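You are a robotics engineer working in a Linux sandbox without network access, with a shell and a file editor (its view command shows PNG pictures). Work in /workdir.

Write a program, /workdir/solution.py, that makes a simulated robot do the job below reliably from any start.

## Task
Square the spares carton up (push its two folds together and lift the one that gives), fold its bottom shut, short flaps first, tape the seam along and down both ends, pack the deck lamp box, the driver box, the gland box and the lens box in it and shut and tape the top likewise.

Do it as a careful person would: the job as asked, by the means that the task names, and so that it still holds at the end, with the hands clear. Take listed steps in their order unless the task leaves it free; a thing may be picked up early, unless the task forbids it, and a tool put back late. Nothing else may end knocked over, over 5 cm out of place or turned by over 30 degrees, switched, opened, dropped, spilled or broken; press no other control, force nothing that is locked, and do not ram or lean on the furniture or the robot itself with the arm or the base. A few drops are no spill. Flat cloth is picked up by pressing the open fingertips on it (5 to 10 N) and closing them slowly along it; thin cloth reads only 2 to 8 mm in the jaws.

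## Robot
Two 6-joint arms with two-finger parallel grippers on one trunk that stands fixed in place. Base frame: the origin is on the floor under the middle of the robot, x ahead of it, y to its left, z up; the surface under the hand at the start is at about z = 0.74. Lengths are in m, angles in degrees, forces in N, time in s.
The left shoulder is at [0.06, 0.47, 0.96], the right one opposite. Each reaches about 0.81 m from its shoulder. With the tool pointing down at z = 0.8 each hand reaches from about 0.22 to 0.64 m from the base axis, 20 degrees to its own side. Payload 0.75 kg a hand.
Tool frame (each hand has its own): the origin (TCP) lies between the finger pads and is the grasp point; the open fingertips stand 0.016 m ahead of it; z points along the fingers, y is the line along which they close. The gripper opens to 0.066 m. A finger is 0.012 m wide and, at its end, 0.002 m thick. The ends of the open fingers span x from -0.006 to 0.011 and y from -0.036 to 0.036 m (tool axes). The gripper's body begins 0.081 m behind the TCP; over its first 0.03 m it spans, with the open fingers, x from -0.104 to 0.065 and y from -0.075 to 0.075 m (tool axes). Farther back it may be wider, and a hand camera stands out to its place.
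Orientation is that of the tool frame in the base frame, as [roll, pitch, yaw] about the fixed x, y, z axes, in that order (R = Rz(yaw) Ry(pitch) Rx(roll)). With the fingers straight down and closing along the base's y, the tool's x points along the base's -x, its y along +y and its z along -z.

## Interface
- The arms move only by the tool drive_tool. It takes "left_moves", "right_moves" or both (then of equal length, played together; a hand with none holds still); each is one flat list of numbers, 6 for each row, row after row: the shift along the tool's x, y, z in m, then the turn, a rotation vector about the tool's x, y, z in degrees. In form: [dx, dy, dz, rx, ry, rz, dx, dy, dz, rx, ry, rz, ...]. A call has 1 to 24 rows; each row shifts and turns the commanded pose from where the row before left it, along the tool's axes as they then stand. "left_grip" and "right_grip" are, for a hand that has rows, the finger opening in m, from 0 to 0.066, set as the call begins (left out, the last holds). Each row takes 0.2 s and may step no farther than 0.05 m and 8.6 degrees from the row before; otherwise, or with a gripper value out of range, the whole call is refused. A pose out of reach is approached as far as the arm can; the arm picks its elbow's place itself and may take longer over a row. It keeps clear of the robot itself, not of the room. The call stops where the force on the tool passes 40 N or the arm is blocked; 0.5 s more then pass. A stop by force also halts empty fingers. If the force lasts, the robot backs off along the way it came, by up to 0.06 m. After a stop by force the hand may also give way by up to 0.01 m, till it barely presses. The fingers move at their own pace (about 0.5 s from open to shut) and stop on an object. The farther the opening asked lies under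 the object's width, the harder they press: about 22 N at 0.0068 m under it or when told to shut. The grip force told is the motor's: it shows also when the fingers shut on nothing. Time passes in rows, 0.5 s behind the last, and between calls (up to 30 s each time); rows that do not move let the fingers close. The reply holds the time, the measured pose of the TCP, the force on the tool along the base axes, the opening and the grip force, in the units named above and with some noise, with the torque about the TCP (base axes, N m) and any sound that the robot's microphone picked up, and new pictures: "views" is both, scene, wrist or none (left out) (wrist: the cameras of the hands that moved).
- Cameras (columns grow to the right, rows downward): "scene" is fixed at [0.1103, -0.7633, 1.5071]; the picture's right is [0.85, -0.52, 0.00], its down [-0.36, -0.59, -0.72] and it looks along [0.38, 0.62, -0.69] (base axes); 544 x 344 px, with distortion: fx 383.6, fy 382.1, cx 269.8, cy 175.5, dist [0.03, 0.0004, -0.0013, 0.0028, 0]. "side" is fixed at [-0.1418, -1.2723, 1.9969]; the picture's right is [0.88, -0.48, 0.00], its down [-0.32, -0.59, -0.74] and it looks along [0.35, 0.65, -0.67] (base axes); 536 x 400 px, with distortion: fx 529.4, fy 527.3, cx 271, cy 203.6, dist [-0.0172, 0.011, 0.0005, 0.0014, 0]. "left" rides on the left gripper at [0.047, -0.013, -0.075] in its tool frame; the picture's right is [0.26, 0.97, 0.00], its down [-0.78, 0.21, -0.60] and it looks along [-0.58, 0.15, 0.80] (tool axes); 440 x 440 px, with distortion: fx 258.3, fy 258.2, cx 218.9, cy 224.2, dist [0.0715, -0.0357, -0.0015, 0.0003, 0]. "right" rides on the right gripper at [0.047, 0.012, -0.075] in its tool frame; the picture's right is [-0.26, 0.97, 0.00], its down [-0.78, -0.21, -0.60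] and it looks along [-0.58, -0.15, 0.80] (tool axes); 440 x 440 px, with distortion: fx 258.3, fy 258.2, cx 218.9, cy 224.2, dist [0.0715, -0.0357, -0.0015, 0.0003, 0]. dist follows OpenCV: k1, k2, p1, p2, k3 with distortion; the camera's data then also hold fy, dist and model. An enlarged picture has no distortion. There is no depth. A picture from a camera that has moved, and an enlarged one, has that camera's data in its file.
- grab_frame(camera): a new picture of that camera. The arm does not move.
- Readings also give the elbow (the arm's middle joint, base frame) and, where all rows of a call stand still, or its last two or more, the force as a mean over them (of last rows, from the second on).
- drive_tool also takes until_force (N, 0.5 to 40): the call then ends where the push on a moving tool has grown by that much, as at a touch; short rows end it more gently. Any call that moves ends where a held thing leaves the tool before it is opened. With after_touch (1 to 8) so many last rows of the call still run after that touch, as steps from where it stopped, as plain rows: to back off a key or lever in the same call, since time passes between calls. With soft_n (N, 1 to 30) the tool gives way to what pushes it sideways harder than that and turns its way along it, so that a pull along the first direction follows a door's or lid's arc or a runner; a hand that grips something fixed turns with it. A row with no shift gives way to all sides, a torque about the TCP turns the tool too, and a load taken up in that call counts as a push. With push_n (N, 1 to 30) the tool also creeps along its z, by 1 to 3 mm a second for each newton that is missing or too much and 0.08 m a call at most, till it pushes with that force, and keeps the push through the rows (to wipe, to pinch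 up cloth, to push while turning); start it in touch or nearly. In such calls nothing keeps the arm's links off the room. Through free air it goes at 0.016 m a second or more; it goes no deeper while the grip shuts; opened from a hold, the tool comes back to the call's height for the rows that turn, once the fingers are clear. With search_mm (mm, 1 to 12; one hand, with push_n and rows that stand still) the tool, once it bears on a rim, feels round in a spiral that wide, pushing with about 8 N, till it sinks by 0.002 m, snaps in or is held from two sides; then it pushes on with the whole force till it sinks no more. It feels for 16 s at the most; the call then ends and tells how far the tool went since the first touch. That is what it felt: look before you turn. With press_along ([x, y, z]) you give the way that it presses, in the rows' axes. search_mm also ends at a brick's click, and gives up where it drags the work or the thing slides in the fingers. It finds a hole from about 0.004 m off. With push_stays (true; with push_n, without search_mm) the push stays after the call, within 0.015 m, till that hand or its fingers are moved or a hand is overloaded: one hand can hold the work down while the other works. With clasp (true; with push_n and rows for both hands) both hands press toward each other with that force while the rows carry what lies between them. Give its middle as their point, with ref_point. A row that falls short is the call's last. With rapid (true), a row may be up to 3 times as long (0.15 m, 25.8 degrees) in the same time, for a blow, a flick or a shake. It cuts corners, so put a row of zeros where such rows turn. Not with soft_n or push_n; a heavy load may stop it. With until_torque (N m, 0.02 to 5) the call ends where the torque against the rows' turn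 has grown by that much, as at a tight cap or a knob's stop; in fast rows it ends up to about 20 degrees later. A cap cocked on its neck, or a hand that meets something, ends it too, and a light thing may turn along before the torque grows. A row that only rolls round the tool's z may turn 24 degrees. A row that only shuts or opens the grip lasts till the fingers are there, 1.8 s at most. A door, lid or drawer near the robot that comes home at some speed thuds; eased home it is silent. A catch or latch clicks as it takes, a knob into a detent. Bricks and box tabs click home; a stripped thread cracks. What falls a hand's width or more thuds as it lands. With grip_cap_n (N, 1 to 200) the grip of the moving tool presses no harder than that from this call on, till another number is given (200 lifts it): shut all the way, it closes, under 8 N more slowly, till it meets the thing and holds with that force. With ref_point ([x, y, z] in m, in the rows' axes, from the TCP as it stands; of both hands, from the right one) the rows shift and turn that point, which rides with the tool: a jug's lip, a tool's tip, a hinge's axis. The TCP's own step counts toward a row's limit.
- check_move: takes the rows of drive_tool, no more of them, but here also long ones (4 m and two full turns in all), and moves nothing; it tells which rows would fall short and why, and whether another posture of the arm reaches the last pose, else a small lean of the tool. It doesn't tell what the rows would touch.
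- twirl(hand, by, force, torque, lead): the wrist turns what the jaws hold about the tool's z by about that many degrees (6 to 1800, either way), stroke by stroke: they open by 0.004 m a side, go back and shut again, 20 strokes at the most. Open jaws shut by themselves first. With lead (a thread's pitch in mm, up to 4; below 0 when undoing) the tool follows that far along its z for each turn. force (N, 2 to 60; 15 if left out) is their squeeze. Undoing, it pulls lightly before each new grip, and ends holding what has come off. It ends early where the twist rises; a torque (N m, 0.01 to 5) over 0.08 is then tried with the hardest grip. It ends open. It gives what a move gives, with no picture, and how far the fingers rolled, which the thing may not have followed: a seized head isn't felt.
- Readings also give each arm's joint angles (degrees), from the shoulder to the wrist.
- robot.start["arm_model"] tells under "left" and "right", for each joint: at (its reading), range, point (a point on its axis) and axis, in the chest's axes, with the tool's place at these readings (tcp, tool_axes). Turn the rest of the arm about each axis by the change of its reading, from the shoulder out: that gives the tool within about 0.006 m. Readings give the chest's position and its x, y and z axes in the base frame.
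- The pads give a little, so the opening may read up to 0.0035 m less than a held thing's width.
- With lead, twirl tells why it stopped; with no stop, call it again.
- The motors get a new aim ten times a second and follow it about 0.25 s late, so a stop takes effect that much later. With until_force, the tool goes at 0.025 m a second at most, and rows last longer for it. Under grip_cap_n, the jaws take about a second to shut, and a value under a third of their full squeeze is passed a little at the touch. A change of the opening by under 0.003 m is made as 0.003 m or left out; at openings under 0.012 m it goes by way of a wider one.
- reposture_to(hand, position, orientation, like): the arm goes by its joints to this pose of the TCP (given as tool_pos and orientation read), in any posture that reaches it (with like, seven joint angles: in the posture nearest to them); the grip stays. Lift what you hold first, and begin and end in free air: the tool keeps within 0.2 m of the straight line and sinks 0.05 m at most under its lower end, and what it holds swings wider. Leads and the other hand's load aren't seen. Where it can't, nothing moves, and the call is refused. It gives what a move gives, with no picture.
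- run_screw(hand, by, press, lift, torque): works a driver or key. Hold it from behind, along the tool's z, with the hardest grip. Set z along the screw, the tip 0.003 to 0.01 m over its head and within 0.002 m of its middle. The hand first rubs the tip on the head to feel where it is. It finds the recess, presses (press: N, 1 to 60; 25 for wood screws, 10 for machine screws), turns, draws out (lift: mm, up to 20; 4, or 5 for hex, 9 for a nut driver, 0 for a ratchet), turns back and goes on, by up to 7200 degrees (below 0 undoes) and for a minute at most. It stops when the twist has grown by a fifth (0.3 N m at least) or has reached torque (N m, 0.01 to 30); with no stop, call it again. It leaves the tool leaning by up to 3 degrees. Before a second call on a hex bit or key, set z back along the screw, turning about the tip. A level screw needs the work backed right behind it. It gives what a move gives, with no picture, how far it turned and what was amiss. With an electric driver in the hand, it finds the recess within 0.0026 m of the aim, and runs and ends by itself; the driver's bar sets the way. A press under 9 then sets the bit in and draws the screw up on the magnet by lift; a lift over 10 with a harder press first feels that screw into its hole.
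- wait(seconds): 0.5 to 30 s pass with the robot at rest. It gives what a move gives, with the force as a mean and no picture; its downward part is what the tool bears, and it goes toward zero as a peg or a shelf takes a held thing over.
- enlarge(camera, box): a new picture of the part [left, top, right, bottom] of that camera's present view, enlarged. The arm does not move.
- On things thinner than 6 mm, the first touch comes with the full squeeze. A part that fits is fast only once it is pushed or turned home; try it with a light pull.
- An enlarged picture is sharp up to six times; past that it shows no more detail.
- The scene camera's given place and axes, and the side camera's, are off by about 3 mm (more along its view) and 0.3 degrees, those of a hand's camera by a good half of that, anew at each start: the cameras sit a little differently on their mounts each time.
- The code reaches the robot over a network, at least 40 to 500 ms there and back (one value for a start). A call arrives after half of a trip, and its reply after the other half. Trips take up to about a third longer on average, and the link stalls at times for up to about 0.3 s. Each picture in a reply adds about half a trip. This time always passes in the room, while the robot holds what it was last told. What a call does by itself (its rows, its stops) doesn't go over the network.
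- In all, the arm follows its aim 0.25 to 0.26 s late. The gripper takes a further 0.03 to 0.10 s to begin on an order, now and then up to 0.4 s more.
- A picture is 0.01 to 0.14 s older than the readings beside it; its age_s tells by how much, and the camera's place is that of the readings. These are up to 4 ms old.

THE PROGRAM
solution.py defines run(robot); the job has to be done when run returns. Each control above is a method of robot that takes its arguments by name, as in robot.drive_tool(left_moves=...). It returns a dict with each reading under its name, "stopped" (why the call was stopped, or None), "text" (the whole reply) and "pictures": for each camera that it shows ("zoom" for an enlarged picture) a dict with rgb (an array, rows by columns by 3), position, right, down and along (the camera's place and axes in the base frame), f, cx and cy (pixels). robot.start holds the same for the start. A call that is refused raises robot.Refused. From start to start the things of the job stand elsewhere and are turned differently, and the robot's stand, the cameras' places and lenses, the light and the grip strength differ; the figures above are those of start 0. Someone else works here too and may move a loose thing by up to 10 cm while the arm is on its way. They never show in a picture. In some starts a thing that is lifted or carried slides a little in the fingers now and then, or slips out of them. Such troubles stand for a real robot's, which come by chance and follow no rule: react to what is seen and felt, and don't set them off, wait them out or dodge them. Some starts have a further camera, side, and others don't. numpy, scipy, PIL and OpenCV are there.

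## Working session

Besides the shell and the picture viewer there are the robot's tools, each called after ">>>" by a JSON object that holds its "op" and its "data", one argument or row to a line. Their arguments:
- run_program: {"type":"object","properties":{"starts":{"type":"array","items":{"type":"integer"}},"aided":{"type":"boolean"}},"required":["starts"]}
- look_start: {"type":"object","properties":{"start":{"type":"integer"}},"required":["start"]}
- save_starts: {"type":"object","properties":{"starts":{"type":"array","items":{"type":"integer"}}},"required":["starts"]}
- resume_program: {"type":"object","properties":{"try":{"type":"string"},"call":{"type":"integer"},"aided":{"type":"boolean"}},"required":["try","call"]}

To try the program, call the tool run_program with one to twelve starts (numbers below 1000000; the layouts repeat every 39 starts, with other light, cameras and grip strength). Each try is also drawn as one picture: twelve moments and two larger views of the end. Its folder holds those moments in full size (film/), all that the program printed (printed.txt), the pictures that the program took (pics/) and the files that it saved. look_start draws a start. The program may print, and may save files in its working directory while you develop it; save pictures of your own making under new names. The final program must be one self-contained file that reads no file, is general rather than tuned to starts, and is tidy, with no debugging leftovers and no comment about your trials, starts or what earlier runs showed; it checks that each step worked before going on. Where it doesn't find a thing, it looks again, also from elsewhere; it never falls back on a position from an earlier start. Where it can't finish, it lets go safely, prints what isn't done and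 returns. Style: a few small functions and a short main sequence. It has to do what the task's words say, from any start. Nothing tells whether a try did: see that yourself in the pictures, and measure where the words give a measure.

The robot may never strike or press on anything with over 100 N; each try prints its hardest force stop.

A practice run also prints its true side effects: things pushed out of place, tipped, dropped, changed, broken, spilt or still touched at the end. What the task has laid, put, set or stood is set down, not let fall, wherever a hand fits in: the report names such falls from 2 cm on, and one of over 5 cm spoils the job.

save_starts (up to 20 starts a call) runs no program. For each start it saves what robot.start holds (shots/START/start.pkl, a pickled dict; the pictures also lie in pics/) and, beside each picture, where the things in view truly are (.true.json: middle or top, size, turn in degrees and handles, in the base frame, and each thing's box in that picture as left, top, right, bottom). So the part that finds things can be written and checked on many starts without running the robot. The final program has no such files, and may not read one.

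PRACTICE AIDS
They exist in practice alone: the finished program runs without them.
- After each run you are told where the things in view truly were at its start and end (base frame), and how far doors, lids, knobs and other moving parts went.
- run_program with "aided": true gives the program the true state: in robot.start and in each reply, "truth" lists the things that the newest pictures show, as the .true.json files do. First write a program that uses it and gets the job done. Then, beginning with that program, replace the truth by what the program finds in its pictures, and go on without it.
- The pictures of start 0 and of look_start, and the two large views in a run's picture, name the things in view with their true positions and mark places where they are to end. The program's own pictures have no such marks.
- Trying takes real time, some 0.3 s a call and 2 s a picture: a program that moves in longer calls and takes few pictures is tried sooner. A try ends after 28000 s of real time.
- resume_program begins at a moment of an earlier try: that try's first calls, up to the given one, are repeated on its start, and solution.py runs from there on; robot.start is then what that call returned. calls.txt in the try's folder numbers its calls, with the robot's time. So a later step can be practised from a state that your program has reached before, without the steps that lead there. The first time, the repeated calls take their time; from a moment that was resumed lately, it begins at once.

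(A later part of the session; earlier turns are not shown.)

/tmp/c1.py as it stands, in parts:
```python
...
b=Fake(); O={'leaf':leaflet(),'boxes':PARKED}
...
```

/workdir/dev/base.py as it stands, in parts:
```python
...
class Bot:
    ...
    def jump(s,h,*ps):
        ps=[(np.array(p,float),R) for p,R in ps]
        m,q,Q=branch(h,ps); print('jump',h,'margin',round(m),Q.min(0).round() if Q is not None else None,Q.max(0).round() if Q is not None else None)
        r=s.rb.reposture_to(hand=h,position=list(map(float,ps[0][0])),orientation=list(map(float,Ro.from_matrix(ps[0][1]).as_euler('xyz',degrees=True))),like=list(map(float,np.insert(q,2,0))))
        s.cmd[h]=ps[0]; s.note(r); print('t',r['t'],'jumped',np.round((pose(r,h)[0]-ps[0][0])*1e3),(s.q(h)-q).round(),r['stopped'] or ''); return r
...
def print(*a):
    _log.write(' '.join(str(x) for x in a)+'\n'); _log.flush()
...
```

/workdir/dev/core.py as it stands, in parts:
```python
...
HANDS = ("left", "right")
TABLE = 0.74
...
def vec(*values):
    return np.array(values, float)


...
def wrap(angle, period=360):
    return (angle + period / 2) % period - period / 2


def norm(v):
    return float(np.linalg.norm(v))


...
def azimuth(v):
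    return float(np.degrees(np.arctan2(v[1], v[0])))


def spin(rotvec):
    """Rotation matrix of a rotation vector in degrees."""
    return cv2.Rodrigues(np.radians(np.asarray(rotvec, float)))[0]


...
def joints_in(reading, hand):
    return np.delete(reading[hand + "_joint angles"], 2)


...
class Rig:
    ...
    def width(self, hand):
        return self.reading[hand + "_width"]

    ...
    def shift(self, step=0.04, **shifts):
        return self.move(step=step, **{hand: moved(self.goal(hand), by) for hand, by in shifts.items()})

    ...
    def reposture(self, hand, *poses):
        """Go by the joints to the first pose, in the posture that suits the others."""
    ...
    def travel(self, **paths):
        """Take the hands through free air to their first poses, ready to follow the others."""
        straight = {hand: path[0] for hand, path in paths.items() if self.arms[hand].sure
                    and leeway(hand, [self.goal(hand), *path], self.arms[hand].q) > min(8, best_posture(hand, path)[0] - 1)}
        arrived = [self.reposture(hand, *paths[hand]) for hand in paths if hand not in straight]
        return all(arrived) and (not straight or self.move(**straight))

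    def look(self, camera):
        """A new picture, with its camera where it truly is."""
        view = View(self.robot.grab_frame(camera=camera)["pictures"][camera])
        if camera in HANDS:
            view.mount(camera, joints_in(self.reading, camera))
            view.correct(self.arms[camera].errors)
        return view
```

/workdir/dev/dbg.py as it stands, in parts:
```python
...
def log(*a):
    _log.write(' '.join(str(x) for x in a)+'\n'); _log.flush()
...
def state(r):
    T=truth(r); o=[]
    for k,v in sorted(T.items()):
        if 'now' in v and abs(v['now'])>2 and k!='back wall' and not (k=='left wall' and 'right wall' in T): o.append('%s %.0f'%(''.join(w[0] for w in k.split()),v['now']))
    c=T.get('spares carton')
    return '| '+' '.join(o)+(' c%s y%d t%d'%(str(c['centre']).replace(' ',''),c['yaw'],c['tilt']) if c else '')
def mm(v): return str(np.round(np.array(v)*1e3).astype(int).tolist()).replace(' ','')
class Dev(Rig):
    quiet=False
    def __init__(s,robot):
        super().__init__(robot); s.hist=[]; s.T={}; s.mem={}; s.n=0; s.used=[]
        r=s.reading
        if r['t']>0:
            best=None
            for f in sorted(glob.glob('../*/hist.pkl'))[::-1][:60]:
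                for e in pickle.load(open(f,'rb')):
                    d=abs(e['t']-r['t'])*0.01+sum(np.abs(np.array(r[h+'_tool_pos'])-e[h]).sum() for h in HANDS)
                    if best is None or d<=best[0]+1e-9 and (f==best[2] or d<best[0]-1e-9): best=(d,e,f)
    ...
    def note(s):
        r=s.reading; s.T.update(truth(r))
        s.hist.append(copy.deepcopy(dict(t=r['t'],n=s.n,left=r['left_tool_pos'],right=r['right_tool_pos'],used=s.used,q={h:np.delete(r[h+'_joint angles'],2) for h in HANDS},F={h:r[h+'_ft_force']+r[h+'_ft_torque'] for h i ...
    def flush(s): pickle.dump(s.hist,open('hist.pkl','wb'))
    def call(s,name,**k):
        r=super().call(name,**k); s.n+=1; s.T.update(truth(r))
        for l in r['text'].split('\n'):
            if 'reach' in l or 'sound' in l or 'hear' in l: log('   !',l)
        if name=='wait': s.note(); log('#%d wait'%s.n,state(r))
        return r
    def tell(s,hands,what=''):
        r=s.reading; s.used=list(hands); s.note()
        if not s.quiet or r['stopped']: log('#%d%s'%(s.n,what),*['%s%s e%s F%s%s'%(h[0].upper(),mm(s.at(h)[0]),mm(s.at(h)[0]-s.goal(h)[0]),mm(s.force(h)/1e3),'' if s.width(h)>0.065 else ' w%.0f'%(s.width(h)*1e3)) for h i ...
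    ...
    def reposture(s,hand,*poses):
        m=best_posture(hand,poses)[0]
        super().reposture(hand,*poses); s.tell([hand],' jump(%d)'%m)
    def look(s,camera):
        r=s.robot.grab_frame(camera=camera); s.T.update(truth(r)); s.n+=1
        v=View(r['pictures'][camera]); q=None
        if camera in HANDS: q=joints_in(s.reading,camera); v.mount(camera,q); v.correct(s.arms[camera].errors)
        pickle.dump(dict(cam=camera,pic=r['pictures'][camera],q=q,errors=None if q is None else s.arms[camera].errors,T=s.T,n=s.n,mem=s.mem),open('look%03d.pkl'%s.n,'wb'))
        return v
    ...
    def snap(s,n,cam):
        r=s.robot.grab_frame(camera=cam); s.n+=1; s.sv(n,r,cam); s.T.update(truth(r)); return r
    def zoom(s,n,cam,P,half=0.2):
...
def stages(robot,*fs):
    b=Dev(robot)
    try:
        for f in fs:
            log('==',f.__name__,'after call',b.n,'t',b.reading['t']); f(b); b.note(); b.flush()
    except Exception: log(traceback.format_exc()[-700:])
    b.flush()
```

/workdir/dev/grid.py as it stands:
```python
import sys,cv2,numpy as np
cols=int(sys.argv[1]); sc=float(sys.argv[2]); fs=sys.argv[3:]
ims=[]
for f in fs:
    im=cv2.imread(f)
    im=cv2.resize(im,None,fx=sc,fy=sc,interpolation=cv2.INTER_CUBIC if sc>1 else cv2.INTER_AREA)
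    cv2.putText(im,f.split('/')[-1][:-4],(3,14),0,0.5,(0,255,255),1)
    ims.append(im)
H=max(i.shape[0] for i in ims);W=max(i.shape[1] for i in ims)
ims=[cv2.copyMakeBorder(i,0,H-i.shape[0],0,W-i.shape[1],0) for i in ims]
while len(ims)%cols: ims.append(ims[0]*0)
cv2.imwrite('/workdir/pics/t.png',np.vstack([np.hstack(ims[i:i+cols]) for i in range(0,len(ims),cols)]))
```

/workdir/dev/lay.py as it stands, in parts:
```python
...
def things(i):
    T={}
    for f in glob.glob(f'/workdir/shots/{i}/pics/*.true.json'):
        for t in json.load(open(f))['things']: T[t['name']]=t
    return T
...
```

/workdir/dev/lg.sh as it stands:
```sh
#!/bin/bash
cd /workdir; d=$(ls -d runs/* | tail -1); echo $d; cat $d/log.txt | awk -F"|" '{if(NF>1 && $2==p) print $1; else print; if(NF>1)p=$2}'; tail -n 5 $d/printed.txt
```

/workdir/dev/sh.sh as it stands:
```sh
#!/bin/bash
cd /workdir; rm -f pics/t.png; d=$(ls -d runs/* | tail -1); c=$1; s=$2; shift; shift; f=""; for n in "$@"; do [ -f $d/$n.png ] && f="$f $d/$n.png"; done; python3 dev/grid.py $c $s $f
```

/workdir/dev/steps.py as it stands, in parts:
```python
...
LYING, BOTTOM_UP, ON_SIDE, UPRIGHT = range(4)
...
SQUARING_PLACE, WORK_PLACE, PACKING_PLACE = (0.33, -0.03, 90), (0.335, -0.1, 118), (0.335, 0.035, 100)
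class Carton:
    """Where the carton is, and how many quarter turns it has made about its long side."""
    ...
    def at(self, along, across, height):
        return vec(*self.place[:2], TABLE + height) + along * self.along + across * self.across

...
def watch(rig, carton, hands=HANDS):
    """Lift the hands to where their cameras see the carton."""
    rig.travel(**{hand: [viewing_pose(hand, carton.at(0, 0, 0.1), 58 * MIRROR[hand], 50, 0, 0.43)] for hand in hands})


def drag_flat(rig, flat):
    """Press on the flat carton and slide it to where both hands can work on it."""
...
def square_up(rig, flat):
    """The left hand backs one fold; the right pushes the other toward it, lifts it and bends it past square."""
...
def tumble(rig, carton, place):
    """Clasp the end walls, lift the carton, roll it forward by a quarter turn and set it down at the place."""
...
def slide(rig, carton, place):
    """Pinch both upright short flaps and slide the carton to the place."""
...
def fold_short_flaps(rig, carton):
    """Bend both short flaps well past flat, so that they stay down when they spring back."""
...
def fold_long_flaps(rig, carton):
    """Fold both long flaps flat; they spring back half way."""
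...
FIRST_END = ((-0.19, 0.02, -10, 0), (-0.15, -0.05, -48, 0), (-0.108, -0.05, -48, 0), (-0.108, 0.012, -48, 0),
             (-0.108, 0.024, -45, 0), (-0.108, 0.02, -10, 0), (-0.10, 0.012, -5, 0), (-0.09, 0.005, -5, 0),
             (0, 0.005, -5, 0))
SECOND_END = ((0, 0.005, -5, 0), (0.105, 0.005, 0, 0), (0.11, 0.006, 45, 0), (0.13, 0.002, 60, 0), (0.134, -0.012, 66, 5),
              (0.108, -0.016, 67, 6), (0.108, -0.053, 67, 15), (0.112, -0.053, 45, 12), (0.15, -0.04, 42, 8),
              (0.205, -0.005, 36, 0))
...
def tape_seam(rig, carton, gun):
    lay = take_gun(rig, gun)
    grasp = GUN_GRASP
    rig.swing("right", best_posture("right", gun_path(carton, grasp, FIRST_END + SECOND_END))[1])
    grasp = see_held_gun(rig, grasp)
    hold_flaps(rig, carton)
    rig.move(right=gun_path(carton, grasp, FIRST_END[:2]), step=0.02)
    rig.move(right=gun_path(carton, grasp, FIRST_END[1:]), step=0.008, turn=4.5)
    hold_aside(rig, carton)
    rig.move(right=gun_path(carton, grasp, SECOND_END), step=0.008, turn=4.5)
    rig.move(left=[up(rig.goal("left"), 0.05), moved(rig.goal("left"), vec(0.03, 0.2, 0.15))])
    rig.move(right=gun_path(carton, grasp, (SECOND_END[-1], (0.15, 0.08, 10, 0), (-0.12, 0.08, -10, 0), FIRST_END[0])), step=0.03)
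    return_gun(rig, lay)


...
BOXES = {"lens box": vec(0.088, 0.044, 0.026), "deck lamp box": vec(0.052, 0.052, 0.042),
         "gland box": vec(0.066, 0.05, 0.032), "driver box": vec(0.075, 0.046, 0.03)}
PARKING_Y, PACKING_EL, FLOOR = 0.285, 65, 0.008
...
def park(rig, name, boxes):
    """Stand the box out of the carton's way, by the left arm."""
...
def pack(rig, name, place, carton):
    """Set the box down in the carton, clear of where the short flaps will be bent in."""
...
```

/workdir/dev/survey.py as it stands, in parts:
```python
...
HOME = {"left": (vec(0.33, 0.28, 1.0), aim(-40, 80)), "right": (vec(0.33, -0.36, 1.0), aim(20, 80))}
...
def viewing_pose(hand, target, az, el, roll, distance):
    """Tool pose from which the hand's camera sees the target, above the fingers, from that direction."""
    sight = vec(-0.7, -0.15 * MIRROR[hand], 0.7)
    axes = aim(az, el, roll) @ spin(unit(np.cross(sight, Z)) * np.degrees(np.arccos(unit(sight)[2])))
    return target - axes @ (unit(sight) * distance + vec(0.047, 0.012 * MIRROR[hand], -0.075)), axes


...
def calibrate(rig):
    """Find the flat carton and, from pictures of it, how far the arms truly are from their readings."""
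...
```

```bash
cd /workdir; python3 - <<'E'
s=open('dev/steps.py').read()
s=s.replace("(SECOND_END[-1], (0.15, 0.08, 10, 0), (-0.12, 0.08, -10, 0), FIRST_END[0])","(SECOND_END[-1], (0.17, 0.04, 30, 0), (0.05, 0.04, 25, 0), (-0.14, 0.04, -10, 0), FIRST_END[0])")
open('dev/steps.py','w').write(s)
s=open('dev/dbg.py').read()
s=s.replace("""        super().reposture(hand,*poses); s.tell([hand],' jump(%d)'%m)""","""        ok=super().reposture(hand,*poses); s.tell([hand],' jump(%d)'%m); return ok
    def swing(s,hand,q):
        ok=super().swing(hand,q); s.tell([hand],' swing'); log('   swing off',(joints_in(s.reading,hand)-q).round()); return ok""")
s=s.replace("if 'reach' in l or 'sound' in l or 'hear' in l: log('   !',l)","if 'reach' in l or 'sound' in l or 'hear' in l: log('   ! #%d'%s.n,l[:150])")
s=s.replace("pickle.dump(dict(cam=camera,pic=r['pictures'][camera],q=q,errors=None if q is None else s.arms[camera].errors,T=s.T,n=s.n,mem=s.mem)","pickle.dump(dict(cam=camera,pic=r['pictures'][camera],q=q,errors=None if q is None else s.arms[camera].errors,T=s.T,n=s.n,mem=s.mem,tag=s.tag,hands={h:s.at(h) for h in HANDS})")
s=s.replace("    quiet=False\n","    quiet=False; tag=''\n",1)
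s=s.replace("for f in fs:\n            log('==',f.__name__,'after call',b.n,'t',b.reading['t']); f(b); b.note(); b.flush()","for f in fs:\n            b.tag=f.__name__; log('==',f.__name__,'after call',b.n,'t',b.reading['t']); f(b); b.note(); b.flush()")
open('dev/dbg.py','w').write(s)
E
cat > dev/aid.py <<'E'

def see_box(b,n):
    t=b.T[n]; return vec(*t['centre'][:2],t['yaw']+(90 if n=='gland box' else 0))
def see_boxes(b,target=vec(0.43,0.13,TABLE)):
    b.travel(left=[viewing_pose('left',target,-45,62,0,0.42)]); b.look('left'); b.look('scene')
    return {n:see_box(b,n) for n in BOXES}
def true_carton(b,stance):
    l,r=vec(*b.T['left wall']['centre']),vec(*b.T['right wall']['centre'])
    return Carton(stance,*(l+r)[:2]/2,azimuth(l-r))
def see_carton(b,stance,place,pics=True):
    watch(b,Carton(stance,*place))
    for c in ('left','right','scene'): b.look(c)
    c=true_carton(b,stance); b.mem['c']=c.place; b.mem['st']=stance
    log('   carton',stance,'off',mm(c.place[:2]-place[:2]),'%.1f'%(c.az-place[2]),state(b.reading),b.T['left wall']['centre'][2],b.T['right wall']['centre'][2]); return c
def see_flat(b,place):
    watch(b,Carton(LYING,*place))
    for c in ('left','right','scene'): b.look(c)
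    t=b.T['spares carton']; c=Carton(LYING,*t['centre'][:2],t['yaw']+180); b.mem['c']=c.place; b.mem['st']=0; log('   flat',c.place); return c
def cur(b): return Carton(b.mem['st'],*b.mem['c'])
def gun_truth(b,G0):
    t=b.T['red tape gun']; c=vec(*t['centre']); hp=vec(*t['handles'][0])
    def res(w):
        G=spin(w)@G0
        return np.r_[(c+G@vec(-0.0935,-0.017,0)-hp)/0.0007,(np.degrees(np.arccos(np.clip(G[2,2],-1,1)))-t['tilt'])/0.4,wrap(azimuth(G[:,0])-t['yaw'])*np.hypot(*G[:2,0])/0.4,w/60]
    return c,spin(least_squares(res,np.ones(3)).x)@G0
def see_held_gun(b,g):
    for c in ('left','right','scene'): b.look(c)
    p,R=b.at('right'); c,G=gun_truth(b,R@g[1].T); g=(G.T@(p-c),G.T@R); z=g[1][:,2]; b.mem['grip']=g
    log('   grip at',mm(g[0]),'el %.0f side %.0f roll %.0f'%(np.degrees(np.arctan2(-z[2],z[0])),np.degrees(np.arcsin(z[1])),np.degrees(np.arcsin(g[1][2,1]))),'w %.1f'%(b.width('right')*1e3),b.reading['right_gripper_force'])
    return g
def see_gun(b):
    b.travel(right=[viewing_pose('right',vec(0.44,-0.6,TABLE),-10,60,0,0.4)]); b.look('right'); b.look('scene')
    t=b.T['red tape gun']; log('   gun',t['centre'],t['yaw'],t['tilt']); return vec(*t['centre']),spin(Z*t['yaw'])
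def s_cal(b):
    b.quiet=True; p=calibrate(b); t=b.T['spares carton']
    log('flat err',mm(p[:2]-t['centre'][:2]),round(p[2]-t['yaw']-90,1)); b.mem['c']=vec(p[0],p[1],p[2]+90); b.mem['st']=0
def s_park(b):
    b.quiet=True
    for _ in range(9):
        boxes=see_boxes(b); log('  ',{n[:4]:mm(p[:2]) for n,p in boxes.items()})
        todo=[n for n in BOXES if boxes[n][1]<PARKING_Y-0.02]
        if not todo: return
        park(b,max(todo,key=lambda n:boxes[n][1]),boxes)
def s_drag(b):
    b.quiet=True; f=cur(b)
    for _ in range(3):
        drag_flat(b,f); f=see_flat(b,SQUARING_PLACE)
        if norm((f.place-SQUARING_PLACE)/(0.012,0.025,6))<1: return
def s_square(b):
    b.quiet=True; square_up(b,cur(b)); see_carton(b,LYING,b.mem['c'])
def tumbler(place):
    def s_tumble(b):
        b.quiet=False; c=cur(b); tumble(b,c,place); b.quiet=True; see_carton(b,c.stance+1,place)
    return s_tumble
def s_slide(b):
    b.quiet=True; c=cur(b); slide(b,c,WORK_PLACE); see_carton(b,c.stance,WORK_PLACE)
def s_short(b):
    b.quiet=True; c=cur(b); fold_short_flaps(b,c); see_carton(b,c.stance,c.place)
def s_long(b):
    b.quiet=True; c=cur(b); log(fold_long_flaps(b,c)); see_carton(b,c.stance,c.place)
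def s_tape(b):
    b.quiet=True; c=cur(b); tape_seam(b,c,see_gun(b)); see_gun(b); see_carton(b,c.stance,c.place)
def s_pack(b):
    b.quiet=True; c=cur(b); b.travel(right=[HOME['right']])
    for n in BOXES:
        pack(b,n,see_boxes(b,vec(0.42,0.24,TABLE))[n],c); b.look('left'); b.look('scene')
        c=true_carton(b,UPRIGHT)
        for m in BOXES:
            d=vec(*b.T[m]['centre'])-c.at(0,0,0)
            if norm(d)<0.15: log('   ',m,mm((d@c.along,d@c.across,d[2])),b.T[m]['yaw']-c.az,b.T[m]['tilt'])
    see_carton(b,c.stance,c.place)
ALL=[s_cal,s_park,s_drag,s_square,tumbler(SQUARING_PLACE),s_slide,s_short,s_long,s_tape,tumbler((0.355,-0.03,100)),tumbler(PACKING_PLACE),s_pack,s_slide,s_short,s_long,s_tape]
E
cat > dev/mk.sh <<'E'
#!/bin/bash
cd /workdir; (cat dev/core.py dev/sight.py dev/survey.py dev/steps.py dev/dbg.py dev/aid.py; cat) > solution.py; python3 -m py_compile solution.py
E
python3 /tmp/c1.py | grep tape; echo "def run(robot): stages(robot,*ALL)" | dev/mk.sh; python3 - <<'E'
exec(open('/workdir/dev/lab.py').read())
for i in (10,24,35,0,18,26,3,7):
    T=things(i); print(i,T['spares carton']['centre'],T['spares carton']['yaw'],T.get('red tape gun',{}).get('centre'))
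E
```

```text
tape       t96 Ltip-c -20@14; Lhand-c 12@14; r joint 16@15; r reach 18@15; Rtip-table 5@22; arms 14@15; gun-table -48@20; gun-leaf -4@18; gun-c -21@15 jump r k1 [-66.  38.   1. -11. -42. 161.]
tape       t95 l joint 18@14; Ltip-c -20@14; Lhand-c 12@14; r joint 10@15; Rtip-table 5@22; Rhand-platform 10@15; arms 14@15; gun-table -48@20; gun-c -21@15 jump r k1 [-66.  38.   1. -11. -42. 161.]
10 [0.38, -0.175, 0.742] -90.0 None
24 [0.458, -0.149, 0.742] -87.0 None
35 [0.337, -0.16, 0.742] -86.0 None
0 [0.434, -0.234, 0.742] -100.0 None
18 [0.272, -0.229, 0.742] -87.0 None
26 [0.273, -0.207, 0.742] -85.0 None
3 [0.326, -0.15, 0.742] -110.0 None
7 [0.497, -0.298, 0.742] -75.0 None
```

>>> {"op": "run_program", "data": {
  "starts": [0,24,35],
  "aided": true
}}

```text
start 0: the program ran to its end; ended at 217 s after 140 calls; force stops 1, the hardest at 40 N; side effects: none; picture: runs/057_start0/film.png
truly, at the start (base frame, m): spares carton middle [0.434, -0.234, 0.742], turned -100.0 degrees; deck lamp box middle [0.365, -0.034, 0.761], turned -167.0 degrees; spares carton inside top [0.39, -0.227, 0.818], turned -100.0 degrees; driver box middle [0.467, -0.026, 0.755], turned -89.0 degrees; gland box middle [0.399, 0.186, 0.756], turned -107.0 degrees; lens box middle [0.571, 0.065, 0.753], turned -167.0 degrees; spares carton left bottom flap middle [0.356, -0.185, 0.748], turned to 0.0 degrees (shut 90.0, open 0.0); spares carton front bottom flap middle [0.346, -0.219, 0.742], turned to 0.0 degrees (shut 90.0, open 0.0); spares carton left wall middle [0.439, -0.2, 0.748], turned to 2.0 degrees (shut 90.0, open 0.0); spares carton back bottom flap middle [0.321, -0.367, 0.751], turned to 0.0 degrees (shut 90.0, open 0.0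); spares carton back wall middle [0.409, -0.382, 0.751], turned to 178.0 degrees (shut 90.0, open 0.0); spares carton right bottom flap middle [0.319, -0.402, 0.744], turned to -0.0 degrees (shut 90.0, open 0.0); spares carton left top flap middle [0.523, -0.214, 0.748], turned to 0.0 degrees (shut 90.0, open 0.0); spares carton front top flap middle [0.521, -0.249, 0.742], turned to 0.0 degrees (shut 90.0, open 0.0); spares carton right wall middle [0.403, -0.417, 0.744], turned to 2.0 degrees (shut 90.0, open 0.0); spares carton back top flap middle [0.496, -0.397, 0.751], turned to 0.0 degrees (shut 90.0, open 0.0)
truly, at the end (base frame, m): spares carton middle [0.349, -0.031, 0.742], turned -102.0 degrees; deck lamp box middle [0.36, 0.11, 0.761], turned 168.0 degrees; spares carton inside top [0.306, -0.022, 0.818], turned -102.0 degrees; driver box middle [0.478, 0.098, 0.755], turned -102.0 degrees; gland box middle [0.27, 0.277, 0.756], turned 179.0 degrees; lens box middle [0.604, -0.024, 0.753], turned -165.0 degrees; spares carton back bottom flap middle [0.232, -0.159, 0.751], turned to 0.0 degrees (shut 90.0, open 0.0); spares carton right bottom flap middle [0.229, -0.195, 0.744], turned to 0.0 degrees (shut 90.0, open 0.0); spares carton back wall middle [0.319, -0.177, 0.751], turned to 178.0 degrees (shut 90.0, open 0.0); spares carton right wall middle [0.312, -0.212, 0.744], turned to 2.0 degrees (shut 90.0, open 0.0); spares carton left bottom flap middle [0.273, 0.021, 0.748], turned to -0.0 degrees (shut 90.0, open 0.0); spares carton right top flap middle [0.395, -0.229, 0.744], turned to -0.0 degrees (shut 90.0, open 0.0); spares carton back top flap middle [0.406, -0.195, 0.751], turned to 0.0 degrees (shut 90.0, open 0.0); spares carton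 front bottom flap middle [0.262, -0.013, 0.742], turned to 0.2 degrees (shut 90.0, open 0.0); spares carton left wall middle [0.356, 0.004, 0.748], turned to 2.0 degrees (shut 90.0, open 0.0)
truly, parts that move: spares carton left bottom flap turns from 90 (shut) to 0 (open) degrees: 0 at the start, 0 to 0 on the way, -0 at the end; spares carton front bottom flap turns from 90 (shut) to 0 (open) degrees: 0 at the start, 0 to 0.2 on the way, 0.2 at the end; spares carton left wall turns from 90 (shut) to 0 (open) degrees: 2 at the start, 2 to 2 on the way, 2 at the end; spares carton back bottom flap turns from 90 (shut) to 0 (open) degrees: 0 at the start, 0 to 0 on the way, 0 at the end; spares carton back wall turns from 90 (shut) to 0 (open) degrees: 178 at the start, 178 to 178 on the way, 178 at the end; spares carton right bottom flap turns from 90 (shut) to 0 (open) degrees: -0 at the start, -0 to -0 on the way, 0 at the end; spares carton left top flap turns from 90 (shut) to 0 (open) degrees: 0 at the start, -0.2 to 0 on the way, -0.2 at the end; spares carton front top flap turns from 90 (shut) to 0 (open) degrees: 0 at the start, 0 to 0.1 on the way, 0.1 at the end

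start 24: the program ran to its end; ended at 291 s after 179 calls; force stops 0; side effects: wj gun is still touched; picture: runs/057_start24/film.png
truly, at the start (base frame, m): spares carton middle [0.458, -0.149, 0.742], turned -87.0 degrees; deck lamp box middle [0.38, 0.061, 0.761], turned -162.0 degrees; spares carton inside top [0.413, -0.152, 0.818], turned -87.0 degrees; driver box middle [0.463, 0.025, 0.755], turned -79.0 degrees; gland box middle [0.562, 0.067, 0.756], turned -96.0 degrees; lens box middle [0.618, 0.202, 0.753], turned 140.0 degrees; spares carton back bottom flap middle [0.377, -0.304, 0.751], turned to 0.0 degrees (shut 90.0, open 0.0); spares carton front bottom flap middle [0.369, -0.154, 0.742], turned to 0.0 degrees (shut 90.0, open 0.0); spares carton left bottom flap middle [0.371, -0.119, 0.748], turned to 0.0 degrees (shut 90.0, open 0.0); spares carton right bottom flap middle [0.383, -0.339, 0.744], turned to -0.0 degrees (shut 90.0, open 0.0); spares carton back wall middle [0.466, -0.299, 0.751], turned to 178.0 degrees (shut 90.0, open 0.0); spares carton left wall middle [0.456, -0.114, 0.748], turned to 2.0 degrees (shut 90.0, open 0.0); spares carton right wall middle [0.468, -0.334, 0.744], turned to 2.0 degrees (shut 90.0, open 0.0); spares carton back top flap middle [0.554, -0.294, 0.751], turned to 0.0 degrees (shut 90.0, open 0.0); spares carton front top flap middle [0.546, -0.144, 0.742], turned to 0.0 degrees (shut 90.0, open 0.0); spares carton left top flap middle [0.54, -0.109, 0.748], turned to 0.0 degrees (shut 90.0, open 0.0)
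truly, at the end (base frame, m): spares carton middle [0.331, 0.092, 0.742], turned -83.0 degrees; deck lamp box middle [0.436, 0.282, 0.761], turned -180.0 degrees; spares carton inside top [0.287, 0.087, 0.818], turned -83.0 degrees; driver box middle [0.517, 0.285, 0.755], turned -89.0 degrees; gland box middle [0.357, 0.28, 0.756], turned 180.0 degrees; lens box middle [0.276, 0.28, 0.753], turned 90.0 degrees; red tape gun middle [0.361, -0.257, 0.932], turned 92.0 degrees; spares carton back top flap middle [0.431, 0.004, 0.857], turned to 0.0 degrees (shut 90.0, open 0.0); spares carton back wall middle [0.343, -0.007, 0.857], turned to 131.8 degrees (shut 90.0, open 0.0); spares carton left top flap middle [0.408, 0.163, 0.801], turned to 0.0 degrees (shut 90.0, open 0.0); spares carton left wall middle [0.324, 0.153, 0.801], turned to 48.2 degrees (shut 90.0, open 0.0); spares carton front top flap middle [0.419, 0.103, 0.742], turned to 1.1 degrees (shut 90.0, open 0.0); spares carton right top flap middle [0.434, -0.058, 0.798], turned to -0.0 degrees (shut 90.0, open 0.0); spares carton back bottom flap middle [0.254, -0.017, 0.857], turned to 0.0 degrees (shut 90.0, open 0.0); spares carton right wall middle [0.35, -0.068, 0.798], turned to 48.2 degrees (shut 90.0, open 0.0); spares carton left bottom flap middle [0.239, 0.143, 0.801], turned to 0.0 degrees (shut 90.0, open 0.0)
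truly, parts that move: spares carton back bottom flap turns from 90 (shut) to 0 (open) degrees: 0 at the start, 0 to 0 on the way, 0 at the end; spares carton front bottom flap turns from 90 (shut) to 0 (open) degrees: 0 at the start, 0 to 0.1 on the way, 0.1 at the end; spares carton left bottom flap turns from 90 (shut) to 0 (open) degrees: 0 at the start, 0 to 0 on the way, 0 at the end; spares carton right bottom flap turns from 90 (shut) to 0 (open) degrees: -0 at the start, -0 to -0 on the way, -0 at the end; spares carton back wall turns from 90 (shut) to 0 (open) degrees: 178 at the start, 45 to 178 on the way, 131.8 at the end; spares carton left wall turns from 90 (shut) to 0 (open) degrees: 2 at the start, 2 to 135 on the way, 48.2 at the end; spares carton right wall turns from 90 (shut) to 0 (open) degrees: 2 at the start, 2 to 135 on the way, 48.2 at the end; spares carton back top flap turns from 90 (shut) to 0 (open) degrees: 0 at the start, 0 to 0 on the way, 0 at the end

start 35: the program ran to its end; ended at 336 s after 186 calls; force stops 0; side effects: wj carton back top is still touched; wj gun is still touched; picture: runs/057_start35/film.png
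truly, at the start (base frame, m): spares carton middle [0.337, -0.16, 0.742], turned -86.0 degrees; deck lamp box middle [0.467, 0.055, 0.761], turned 64.0 degrees; spares carton inside top [0.293, -0.164, 0.818], turned -86.0 degrees; driver box middle [0.456, 0.149, 0.755], turned 85.0 degrees; gland box middle [0.316, 0.097, 0.756], turned 155.0 degrees; lens box middle [0.571, 0.034, 0.753], turned 79.0 degrees; spares carton left wall middle [0.335, -0.125, 0.748], turned to 2.0 degrees (shut 90.0, open 0.0); spares carton left top flap middle [0.419, -0.119, 0.748], turned to 0.0 degrees (shut 90.0, open 0.0); spares carton left bottom flap middle [0.25, -0.132, 0.748], turned to 0.0 degrees (shut 90.0, open 0.0); spares carton front bottom flap middle [0.249, -0.167, 0.742], turned to 0.0 degrees (shut 90.0, open 0.0); spares carton front top flap middle [0.426, -0.154, 0.742], turned to 0.0 degrees (shut 90.0, open 0.0); spares carton back wall middle [0.349, -0.31, 0.751], turned to 178.0 degrees (shut 90.0, open 0.0); spares carton back bottom flap middle [0.26, -0.317, 0.751], turned to 0.0 degrees (shut 90.0, open 0.0); spares carton back top flap middle [0.437, -0.303, 0.751], turned to 0.0 degrees (shut 90.0, open 0.0); spares carton right wall middle [0.352, -0.345, 0.744], turned to 2.0 degrees (shut 90.0, open 0.0); spares carton right bottom flap middle [0.267, -0.352, 0.744], turned to -0.0 degrees (shut 90.0, open 0.0)
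truly, at the end (base frame, m): spares carton middle [0.34, 0.087, 0.742], turned -80.0 degrees; deck lamp box middle [0.449, 0.282, 0.761], turned 0.0 degrees; spares carton inside top [0.296, 0.079, 0.818], turned -80.0 degrees; driver box middle [0.281, 0.285, 0.755], turned 90.0 degrees; gland box middle [0.368, 0.284, 0.756], turned 180.0 degrees; lens box middle [0.535, 0.287, 0.753], turned 90.0 degrees; spares carton back top flap middle [0.435, 0.06, 0.89], turned to 0.0 degrees (shut 90.0, open 0.0); spares carton back wall middle [0.347, 0.046, 0.89], turned to 106.2 degrees (shut 90.0, open 0.0); red tape gun middle [0.365, -0.031, 1.06], turned 80.0 degrees; spares carton left top flap middle [0.409, 0.191, 0.816], turned to 0.0 degrees (shut 90.0, open 0.0); spares carton right top flap middle [0.446, -0.03, 0.815], turned to -0.0 degrees (shut 90.0, open 0.0); spares carton left wall middle [0.325, 0.176, 0.816], turned to 73.8 degrees (shut 90.0, open 0.0); spares carton back bottom flap middle [0.259, 0.031, 0.89], turned to 0.0 degrees (shut 90.0, open 0.0); spares carton right wall middle [0.362, -0.044, 0.815], turned to 73.8 degrees (shut 90.0, open 0.0); spares carton front top flap middle [0.428, 0.102, 0.742], turned to 1.1 degrees (shut 90.0, open 0.0); spares carton left bottom flap middle [0.241, 0.162, 0.816], turned to 0.0 degrees (shut 90.0, open 0.0)
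truly, parts that move: spares carton left wall turns from 90 (shut) to 0 (open) degrees: 2 at the start, 2 to 135 on the way, 73.8 at the end; spares carton left top flap turns from 90 (shut) to 0 (open) degrees: 0 at the start, 0 to 0 on the way, 0 at the end; spares carton left bottom flap turns from 90 (shut) to 0 (open) degrees: 0 at the start, 0 to 0 on the way, 0 at the end; spares carton front bottom flap turns from 90 (shut) to 0 (open) degrees: 0 at the start, 0 to 0.1 on the way, 0.1 at the end; spares carton front top flap turns from 90 (shut) to 0 (open) degrees: 0 at the start, 0 to 1.1 on the way, 1.1 at the end; spares carton back wall turns from 90 (shut) to 0 (open) degrees: 178 at the start, 45 to 178 on the way, 106.2 at the end; spares carton back bottom flap turns from 90 (shut) to 0 (open) degrees: 0 at the start, 0 to 0 on the way, 0 at the end; spares carton back top flap turns from 90 (shut) to 0 (open) degrees: 0 at the start, 0 to 0 on the way, 0 at the end
```

```bash
cd /workdir; for d in runs/057*; do echo $d; cut -c1-210 $d/log.txt | grep -v "^   ! #.*rip" | head -60; done
```

```text
runs/057_start0
== s_cal after call 0 t 0.0
flat err [5,-5] -0.3
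== s_park after call 31 t 48.0
   {'lens': '[571,65]', 'deck': '[365,-34]', 'glan': '[399,186]', 'driv': '[467,-26]'}
   {'lens': '[571,65]', 'deck': '[365,-34]', 'glan': '[270,277]', 'driv': '[467,-26]'}
   ! leeway left -37.77199299070972
   {'lens': '[604,-23]', 'deck': '[365,-34]', 'glan': '[270,277]', 'driv': '[467,-26]'}
   {'lens': '[604,-24]', 'deck': '[365,-34]', 'glan': '[270,277]', 'driv': '[467,-26]'}
   {'lens': '[604,-24]', 'deck': '[365,-34]', 'glan': '[270,277]', 'driv': '[467,-26]'}
   {'lens': '[604,-24]', 'deck': '[365,-34]', 'glan': '[270,277]', 'driv': '[467,-26]'}
   {'lens': '[604,-24]', 'deck': '[365,-34]', 'glan': '[270,277]', 'driv': '[467,-26]'}
   {'lens': '[604,-24]', 'deck': '[365,-34]', 'glan': '[270,277]', 'driv': '[467,-26]'}
   {'lens': '[604,-24]', 'deck': '[365,-34]', 'glan': '[270,277]', 'driv': '[467,-26]'}
== s_drag after call 101 t 157.0
   flat [ 0.339 -0.037 73.   ]
   flat [ 0.348 -0.026 78.   ]
   flat [ 0.348 -0.026 79.   ]
== s_square after call 125 t 185.6
   ! #128 right hand out of reach, approached as far as the arm can: row 1 (row 1: the arm would meet the robot's body; short by 0.004 m and 0.0 degrees)
#128 L[382,104,802] e[0,0,0] F[1,-1,6] R[295,-286,781] e[0,0,0] F[-1,-1,-1] stopped in row 2 (left hand): the force on the tool passed its limit at 40  |  c[0.349,-0.031,0.742] y-102 t0
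   carton 0 off [-14,-78] -0.5 |  c[0.349,-0.031,0.742] y-102 t0 0.748 0.744
== s_tumble after call 140 t 216.7
   ! leeway right -360
1078, in s_tumble
    b.quiet=False; c=cur(b); tumble(b,c,place); b.quiet=True; see_carton(b,c.stance+1,place)
                             ~~~~~~^^^^^^^^^^^
  File "solution.py", line 721, in tumble
    rig.travel(**paths)
    ~~~~~~~~~~^^^^^^^^^
  File "solution.py", line 350, in travel
    return all(arrived) and (not straight or self.move(**straight))
                                             ~~~~~~~~~^^^^^^^^^^^^
  File "solution.py", line 991, in move
    ok=super().move(**k); s.tell([h for h in HANDS if h in k]); return ok
  File "solution.py", line 281, in move
    raise Failed(f"a place is out of the {hand} arm's reach")
<run_path>.Failed: a place is out of the right arm's reach

runs/057_start24
== s_cal after call 0 t 0.0
   swing off [ 0.  0. -0.  0.  0. -0.]
flat err [2,-2] 0.4
== s_park after call 33 t 56.2
   {'lens': '[618,202]', 'deck': '[380,61]', 'glan': '[562,67]', 'driv': '[463,25]'}
   {'lens': '[276,280]', 'deck': '[380,61]', 'glan': '[562,67]', 'driv': '[463,25]'}
   {'lens': '[276,280]', 'deck': '[380,61]', 'glan': '[357,280]', 'driv': '[463,25]'}
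   {'lens': '[276,280]', 'deck': '[436,282]', 'glan': '[357,280]', 'driv': '[463,25]'}
   {'lens': '[276,280]', 'deck': '[436,282]', 'glan': '[357,280]', 'driv': '[517,285]'}
== s_drag after call 80 t 120.3
   flat [ 0.335 -0.027 90.   ]
== s_square after call 88 t 129.8
   carton 0 off [3,5] -0.5 | rw 87 c[0.338,-0.018,0.742] y-90 t0 0.819 0.819
== s_tumble after call 102 t 160.5
#103 jump(22) R[332,-181,964] e[1,1,1] F[0,1,2]  | rw 87 c[0.338,-0.018,0.742] y-90 t0
#104 L[338,136,972] e[-1,0,2] F[-1,-1,1]  | rw 87 c[0.338,-0.018,0.742] y-90 t0
#105 L[339,110,839] e[0,-1,-1] F[-3,2,3] w0 R[329,-157,831] e[-2,0,-2] F[-2,-2,3]  | rw 87 c[0.338,-0.018,0.742] y-90 t0
#106 L[345,105,832] e[6,11,-8] F[-5,21,3] w0 R[337,-151,830] e[6,-11,-3] F[-6,-23,9]  | rw 89 c[0.346,-0.02,0.742] y-90 t0
#108 L[343,85,906] e[0,-2,4] F[0,1,4] w0 R[346,-149,901] e[0,-1,2] F[-5,-4,4]  | rw 71 c[0.346,0.027,0.742] y-88 t0
#109 L[343,117,874] e[0,-1,-2] F[4,-3,-4] w0 R[346,-178,874] e[0,1,1] F[5,4,-3]  | rw 56 c[0.341,0.07,0.742] y-86 t0
#110 L[345,133,1003] e[2,0,-3] F[0,-1,-3] w0 R[344,-193,1002] e[-2,2,-1] F[-2,0,-3]  | rw 56 c[0.341,0.07,0.742] y-86 t0
   carton 1 off [14,58] 3.6 | rw 56 c[0.341,0.07,0.742] y-86 t0 0.807 0.805
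== s_slide after call 115 t 186.4
   carton 1 off [9,128] -24.4 | rw 56 c[0.341,0.07,0.742] y-86 t0 0.807 0.805
== s_short after call 125 t 200.9
#129 wait | rw 56 c[0.341,0.07,0.742] y-86 t0
   carton 1 off [0,0] 0.0 | rw 56 c[0.341,0.07,0.742] y-86 t0 0.807 0.805
== s_long after call 135 t 221.5
#146 wait | rw 56 c[0.341,0.07,0.742] y-86 t0
True
   carton 1 off [0,0] 0.0 | rw 56 c[0.341,0.07,0.742] y-86 t0 0.807 0.805
== s_tape after call 153 t 250.7
   gun [0.504, -0.61, 0.769] 33.0 0
   swing off [ 1.  0. -0. -2. -0.  1.]
   grip at [-48,-17,-17] el 48 side 9 roll -12 w 21.6 23.6
   ! #175 right hand out of reach, approached as far as the arm can: row 17 (row 17: the arm can't take that pose from this posture; short by 0.014 m and 3.0 de
   ! leeway right -155.74714877946406
   ! #176 right hand out of reach, approached as far as the arm can: row 1 (row 1: the arm can't take that pose from this posture; short by 0.009 m and 1.0 degr
   ! leeway right -360
                        ~^^^
  File "solution.py", line 1087, in s_tape
    b.quiet=True; c=cur(b); tape_seam(b,c,see_gun(b)); see_gun(b); see_carton(b,c.stance,c.place)
                            ~~~~~~~~~^^^^^^^^^^^^^^^^
  File "solution.py", line 862, in tape_seam
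    rig.move(right=gun_path(carton, grasp, SECOND_END), step=0.008, turn=4.5)
    ~~~~~~~~^^^^^^^^^^^^^^^^^^^^^^^^^^^^^^^^^^^^^^^^^^^^^^^^^^^^^^^^^^^^^^^^^
  File "solution.py", line 991, in move
    ok=super().move(**k); s.tell([h for h in HANDS if h in k]); return ok
  File "solution.py", line 281, in move
    raise Failed(f"a place is out of the {hand} arm's reach")
<run_path>.Failed: a place is out of the right arm's reach

runs/057_start35
== s_cal after call 0 t 0.0
flat err [5,1] 0.9
== s_park after call 31 t 54.4
   {'lens': '[571,34]', 'deck': '[467,55]', 'glan': '[316,97]', 'driv': '[456,149]'}
   {'lens': '[571,34]', 'deck': '[467,55]', 'glan': '[316,97]', 'driv': '[281,285]'}
   {'lens': '[571,34]', 'deck': '[467,55]', 'glan': '[368,284]', 'driv': '[281,285]'}
   {'lens': '[571,34]', 'deck': '[449,282]', 'glan': '[368,284]', 'driv': '[281,285]'}
   {'lens': '[494,99]', 'deck': '[449,282]', 'glan': '[368,284]', 'driv': '[281,285]'}
   {'lens': '[535,287]', 'deck': '[449,282]', 'glan': '[368,284]', 'driv': '[281,285]'}
== s_drag after call 85 t 135.1
   flat [ 0.332 -0.03  89.   ]
== s_square after call 93 t 145.7
   carton 0 off [6,2] -0.8 | rw 88 c[0.338,-0.025,0.742] y-92 t0 0.819 0.819
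== s_tumble after call 107 t 178.9
#108 jump(21) R[327,-187,962] e[1,0,0] F[3,1,2]  | rw 88 c[0.338,-0.025,0.742] y-92 t0
#109 L[341,129,972] e[-1,-1,2] F[0,-1,2]  | rw 88 c[0.338,-0.025,0.742] y-92 t0
#110 L[338,104,838] e[-2,-1,-1] F[-3,3,1] w0 R[327,-165,836] e[-1,-2,4] F[-2,-2,3]  | rw 88 c[0.338,-0.025,0.742] y-92 t0
#111 L[346,100,833] e[6,11,-6] F[-3,22,3] w0 R[335,-156,835] e[7,-11,3] F[-7,-21,10]  | rw 89 c[0.346,-0.028,0.742] y-92 t0
#113 L[345,83,910] e[2,-3,8] F[0,0,8] w0 R[349,-148,903] e[3,0,5] F[-4,-5,6]  | rw 74 c[0.342,0.019,0.742] y-89 t0
#114 L[342,117,877] e[0,-1,0] F[5,-4,-3] w0 R[346,-179,873] e[1,0,0] F[3,2,-4]  | rw 56 c[0.349,0.068,0.742] y-83 t0
#115 L[341,130,1006] e[-2,-3,0] F[-1,1,-3] w0 R[345,-193,1003] e[0,2,-1] F[1,0,-4]  | rw 57 c[0.349,0.068,0.742] y-83 t0
   carton 1 off [25,58] 7.5 | rw 57 c[0.349,0.068,0.742] y-83 t0 0.808 0.806
== s_slide after call 120 t 206.6
   carton 1 off [20,128] -20.5 | rw 57 c[0.349,0.068,0.742] y-83 t0 0.808 0.806
== s_short after call 130 t 223.2
#134 wait | rw 57 c[0.349,0.068,0.742] y-83 t0
   carton 1 off [0,0] 0.0 | rw 57 c[0.349,0.068,0.742] y-83 t0 0.808 0.806
== s_long after call 140 t 245.6
#151 wait | rw 57 c[0.349,0.068,0.742] y-83 t0
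True
   carton 1 off [0,0] 0.0 | rw 57 c[0.349,0.068,0.742] y-83 t0 0.808 0.806
== s_tape after call 158 t 276.9
   gun [0.512, -0.616, 0.769] 12.0 0
   swing off [-3. -0.  1.  3.  3.  4.]
   grip at [-53,-18,-10] el 63 side 9 roll -10 w 21.8 32.6
   ! leeway right -360
                        ~^^^
  File "solution.py", line 1087, in s_tape
    b.quiet=True; c=cur(b); tape_seam(b,c,see_gun(b)); see_gun(b); see_carton(b,c.stance,c.place)
                            ~~~~~~~~~^^^^^^^^^^^^^^^^
  File "solution.py", line 862, in tape_seam
    rig.move(right=gun_path(carton, grasp, SECOND_END), step=0.008, turn=4.5)
    ~~~~~~~~^^^^^^^^^^^^^^^^^^^^^^^^^^^^^^^^^^^^^^^^^^^^^^^^^^^^^^^^^^^^^^^^^
  File "solution.py", line 991, in move
    ok=super().move(**k); s.tell([h for h in HANDS if h in k]); return ok
  File "solution.py", line 281, in move
    raise Failed(f"a place is out of the {hand} arm's reach")
<run_path>.Failed: a place is out of the right arm's reach
```

```bash
cd /workdir; sed -n '100,112p' runs/057_start24/calls.txt | cut -c1-150; ls runs/057_start24/film; python3 dev/grid.py 3 0.9 runs/057_start24/film/*0[5-8]*
```

```text
100 160.5 s grab_frame
101 160.6 s grab_frame
102 160.7 s grab_frame
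103 164.7 s reposture_to
104 167.2 s drive_tool
105 169.0 s drive_tool
106 170.2 s drive_tool
107 175.6 s drive_tool
108 176.5 s drive_tool
109 178.5 s drive_tool
110 179.9 s drive_tool
111 184.0 s reposture_to
112 186.4 s drive_tool
00_0s.png
01_16s.png
02_38s.png
03_61s.png
04_80s.png
05_98s.png
06_128s.png
07_160s.png
08_187s.png
09_222s.png
10_254s.png
11_291s.png
```

```bash
cd /workdir; cat > /tmp/t.py <<'E'
def t(b):
    M=vec(0.34,-0.02,0.84); cam='side' if 'side' in b.robot.start.get('pictures',{}) else 'scene'
    b.zoom('a','scene',M,0.22)
    for k in range(3):
        b.shift(left=Z*0.008,right=Z*0.008); log(b.T['left wall']['centre'],b.T['right wall']['centre'])
    b.zoom('b','scene',M,0.22); b.snap('c','right'); b.snap('d','left')
def run(robot): stages(robot,t)
E
dev/mk.sh < /tmp/t.py
```

```text
(no output)
```

>>> {"op": "resume_program", "data": {
  "try": "057_start24",
  "call": 106,
  "aided": true
}}

```text
start 24: the program ran to its end; ended at 173 s after 8 calls; force stops 0; side effects: wj carton right is still touched; wj carton left is still touched; picture: runs/058_start24/film.png
truly, at the start (base frame, m): spares carton middle [0.458, -0.149, 0.742], turned -87.0 degrees; deck lamp box middle [0.38, 0.061, 0.761], turned -162.0 degrees; spares carton inside top [0.413, -0.152, 0.818], turned -87.0 degrees; driver box middle [0.463, 0.025, 0.755], turned -79.0 degrees; gland box middle [0.562, 0.067, 0.756], turned -96.0 degrees; lens box middle [0.618, 0.202, 0.753], turned 140.0 degrees; spares carton back bottom flap middle [0.377, -0.304, 0.751], turned to 0.0 degrees (shut 90.0, open 0.0); spares carton front bottom flap middle [0.369, -0.154, 0.742], turned to 0.0 degrees (shut 90.0, open 0.0); spares carton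 left bottom flap middle [0.371, -0.119, 0.748], turned to 0.0 degrees (shut 90.0, open 0.0); spares carton right bottom flap middle [0.383, -0.339, 0.744], turned to -0.0 degrees (shut 90.0, open 0.0); spares carton back wall middle [0.466, -0.299, 0.751], turned to 178.0 degrees (shut 90.0, open 0.0); spares carton left wall middle [0.456, -0.114, 0.748], turned to 2.0 degrees (shut 90.0, open 0.0); spares carton right wall middle [0.468, -0.334, 0.744], turned to 2.0 degrees (shut 90.0, open 0.0); spares carton back top flap middle [0.554, -0.294, 0.751], turned to 0.0 degrees (shut 90.0, open 0.0); spares carton front top flap middle [0.546, -0.144, 0.742], turned to 0.0 degrees (shut 90.0, open 0.0); spares carton left top flap middle [0.54, -0.109, 0.748], turned to 0.0 degrees (shut 90.0, open 0.0)
truly, at the end (base frame, m): spares carton middle [0.348, -0.017, 0.755], turned -90.0 degrees; deck lamp box middle [0.436, 0.282, 0.761], turned -180.0 degrees; spares carton inside top [0.304, -0.008, 0.831], turned -90.0 degrees; driver box middle [0.516, 0.285, 0.755], turned -89.0 degrees; gland box middle [0.357, 0.28, 0.756], turned -180.0 degrees; lens box middle [0.276, 0.28, 0.753], turned 90.0 degrees; spares carton right wall middle [0.349, -0.131, 0.845], turned to 80.6 degrees (shut 90.0, open 0.0); spares carton left wall middle [0.348, 0.091, 0.819], turned to 80.7 degrees (shut 90.0, open 0.0); spares carton right bottom flap middle [0.264, -0.132, 0.844], turned to -0.0 degrees (shut 90.0, open 0.0); spares carton left bottom flap middle [0.263, 0.091, 0.819], turned to 0.0 degrees (shut 90.0, open 0.0); spares carton right top flap middle [0.434, -0.131, 0.845], turned to -0.0 degrees (shut 90.0, open 0.0); spares carton left top flap middle [0.433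, 0.091, 0.819], turned to 0.0 degrees (shut 90.0, open 0.0); spares carton back wall middle [0.348, -0.023, 0.908], turned to 99.4 degrees (shut 90.0, open 0.0); spares carton back bottom flap middle [0.26, -0.023, 0.908], turned to 0.0 degrees (shut 90.0, open 0.0); spares carton back top flap middle [0.437, -0.023, 0.908], turned to 0.0 degrees (shut 90.0, open 0.0); spares carton front bottom flap middle [0.26, -0.017, 0.755], turned to 0.1 degrees (shut 90.0, open 0.0)
truly, parts that move: spares carton back bottom flap turns from 90 (shut) to 0 (open) degrees: 0 at the start, 0 to 0 on the way, 0 at the end; spares carton front bottom flap turns from 90 (shut) to 0 (open) degrees: 0 at the start, 0 to 0.1 on the way, 0.1 at the end; spares carton left bottom flap turns from 90 (shut) to 0 (open) degrees: 0 at the start, 0 to 0 on the way, 0 at the end; spares carton right bottom flap turns from 90 (shut) to 0 (open) degrees: -0 at the start, -0 to -0 on the way, -0 at the end; spares carton back wall turns from 90 (shut) to 0 (open) degrees: 178 at the start, 45 to 178 on the way, 99.4 at the end; spares carton left wall turns from 90 (shut) to 0 (open) degrees: 2 at the start, 2 to 135 on the way, 80.7 at the end; spares carton right wall turns from 90 (shut) to 0 (open) degrees: 2 at the start, 2 to 135 on the way, 80.6 at the end; spares carton back top flap turns from 90 (shut) to 0 (open) degrees: 0 at the start, 0 to 0 on the way, 0 at the end
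```

```bash
cd /workdir; dev/lg.sh; dev/sh.sh 2 0.9 a b c d
```

```text
runs/058_start24
resumed 0.0035 ../057_start24/hist.pkl call 106
== t after call 106 t 170.2
#109 L[347,105,838] e[9,11,-9] F[2,17,-4] w0 R[338,-150,833] e[8,-10,-8] F[1,-16,-6]  | rw 88 c[0.347,-0.02,0.743] y-90 t1
[0.348, 0.091, 0.819] [0.346, -0.133, 0.821]
#110 L[347,105,848] e[9,11,-7] F[2,16,-4] w0 R[340,-150,845] e[9,-10,-4] F[1,-13,-5]  | rw 84 c[0.348,-0.019,0.749] y-90 t4
[0.348, 0.091, 0.819] [0.348, -0.132, 0.833]
#111 L[346,105,855] e[8,10,-8] F[0,15,-3] w0 R[341,-149,855] e[10,-8,-1] F[2,-14,-4]  | rw 81 c[0.348,-0.017,0.755] y-90 t7
[0.348, 0.091, 0.819] [0.349, -0.131, 0.844]
```

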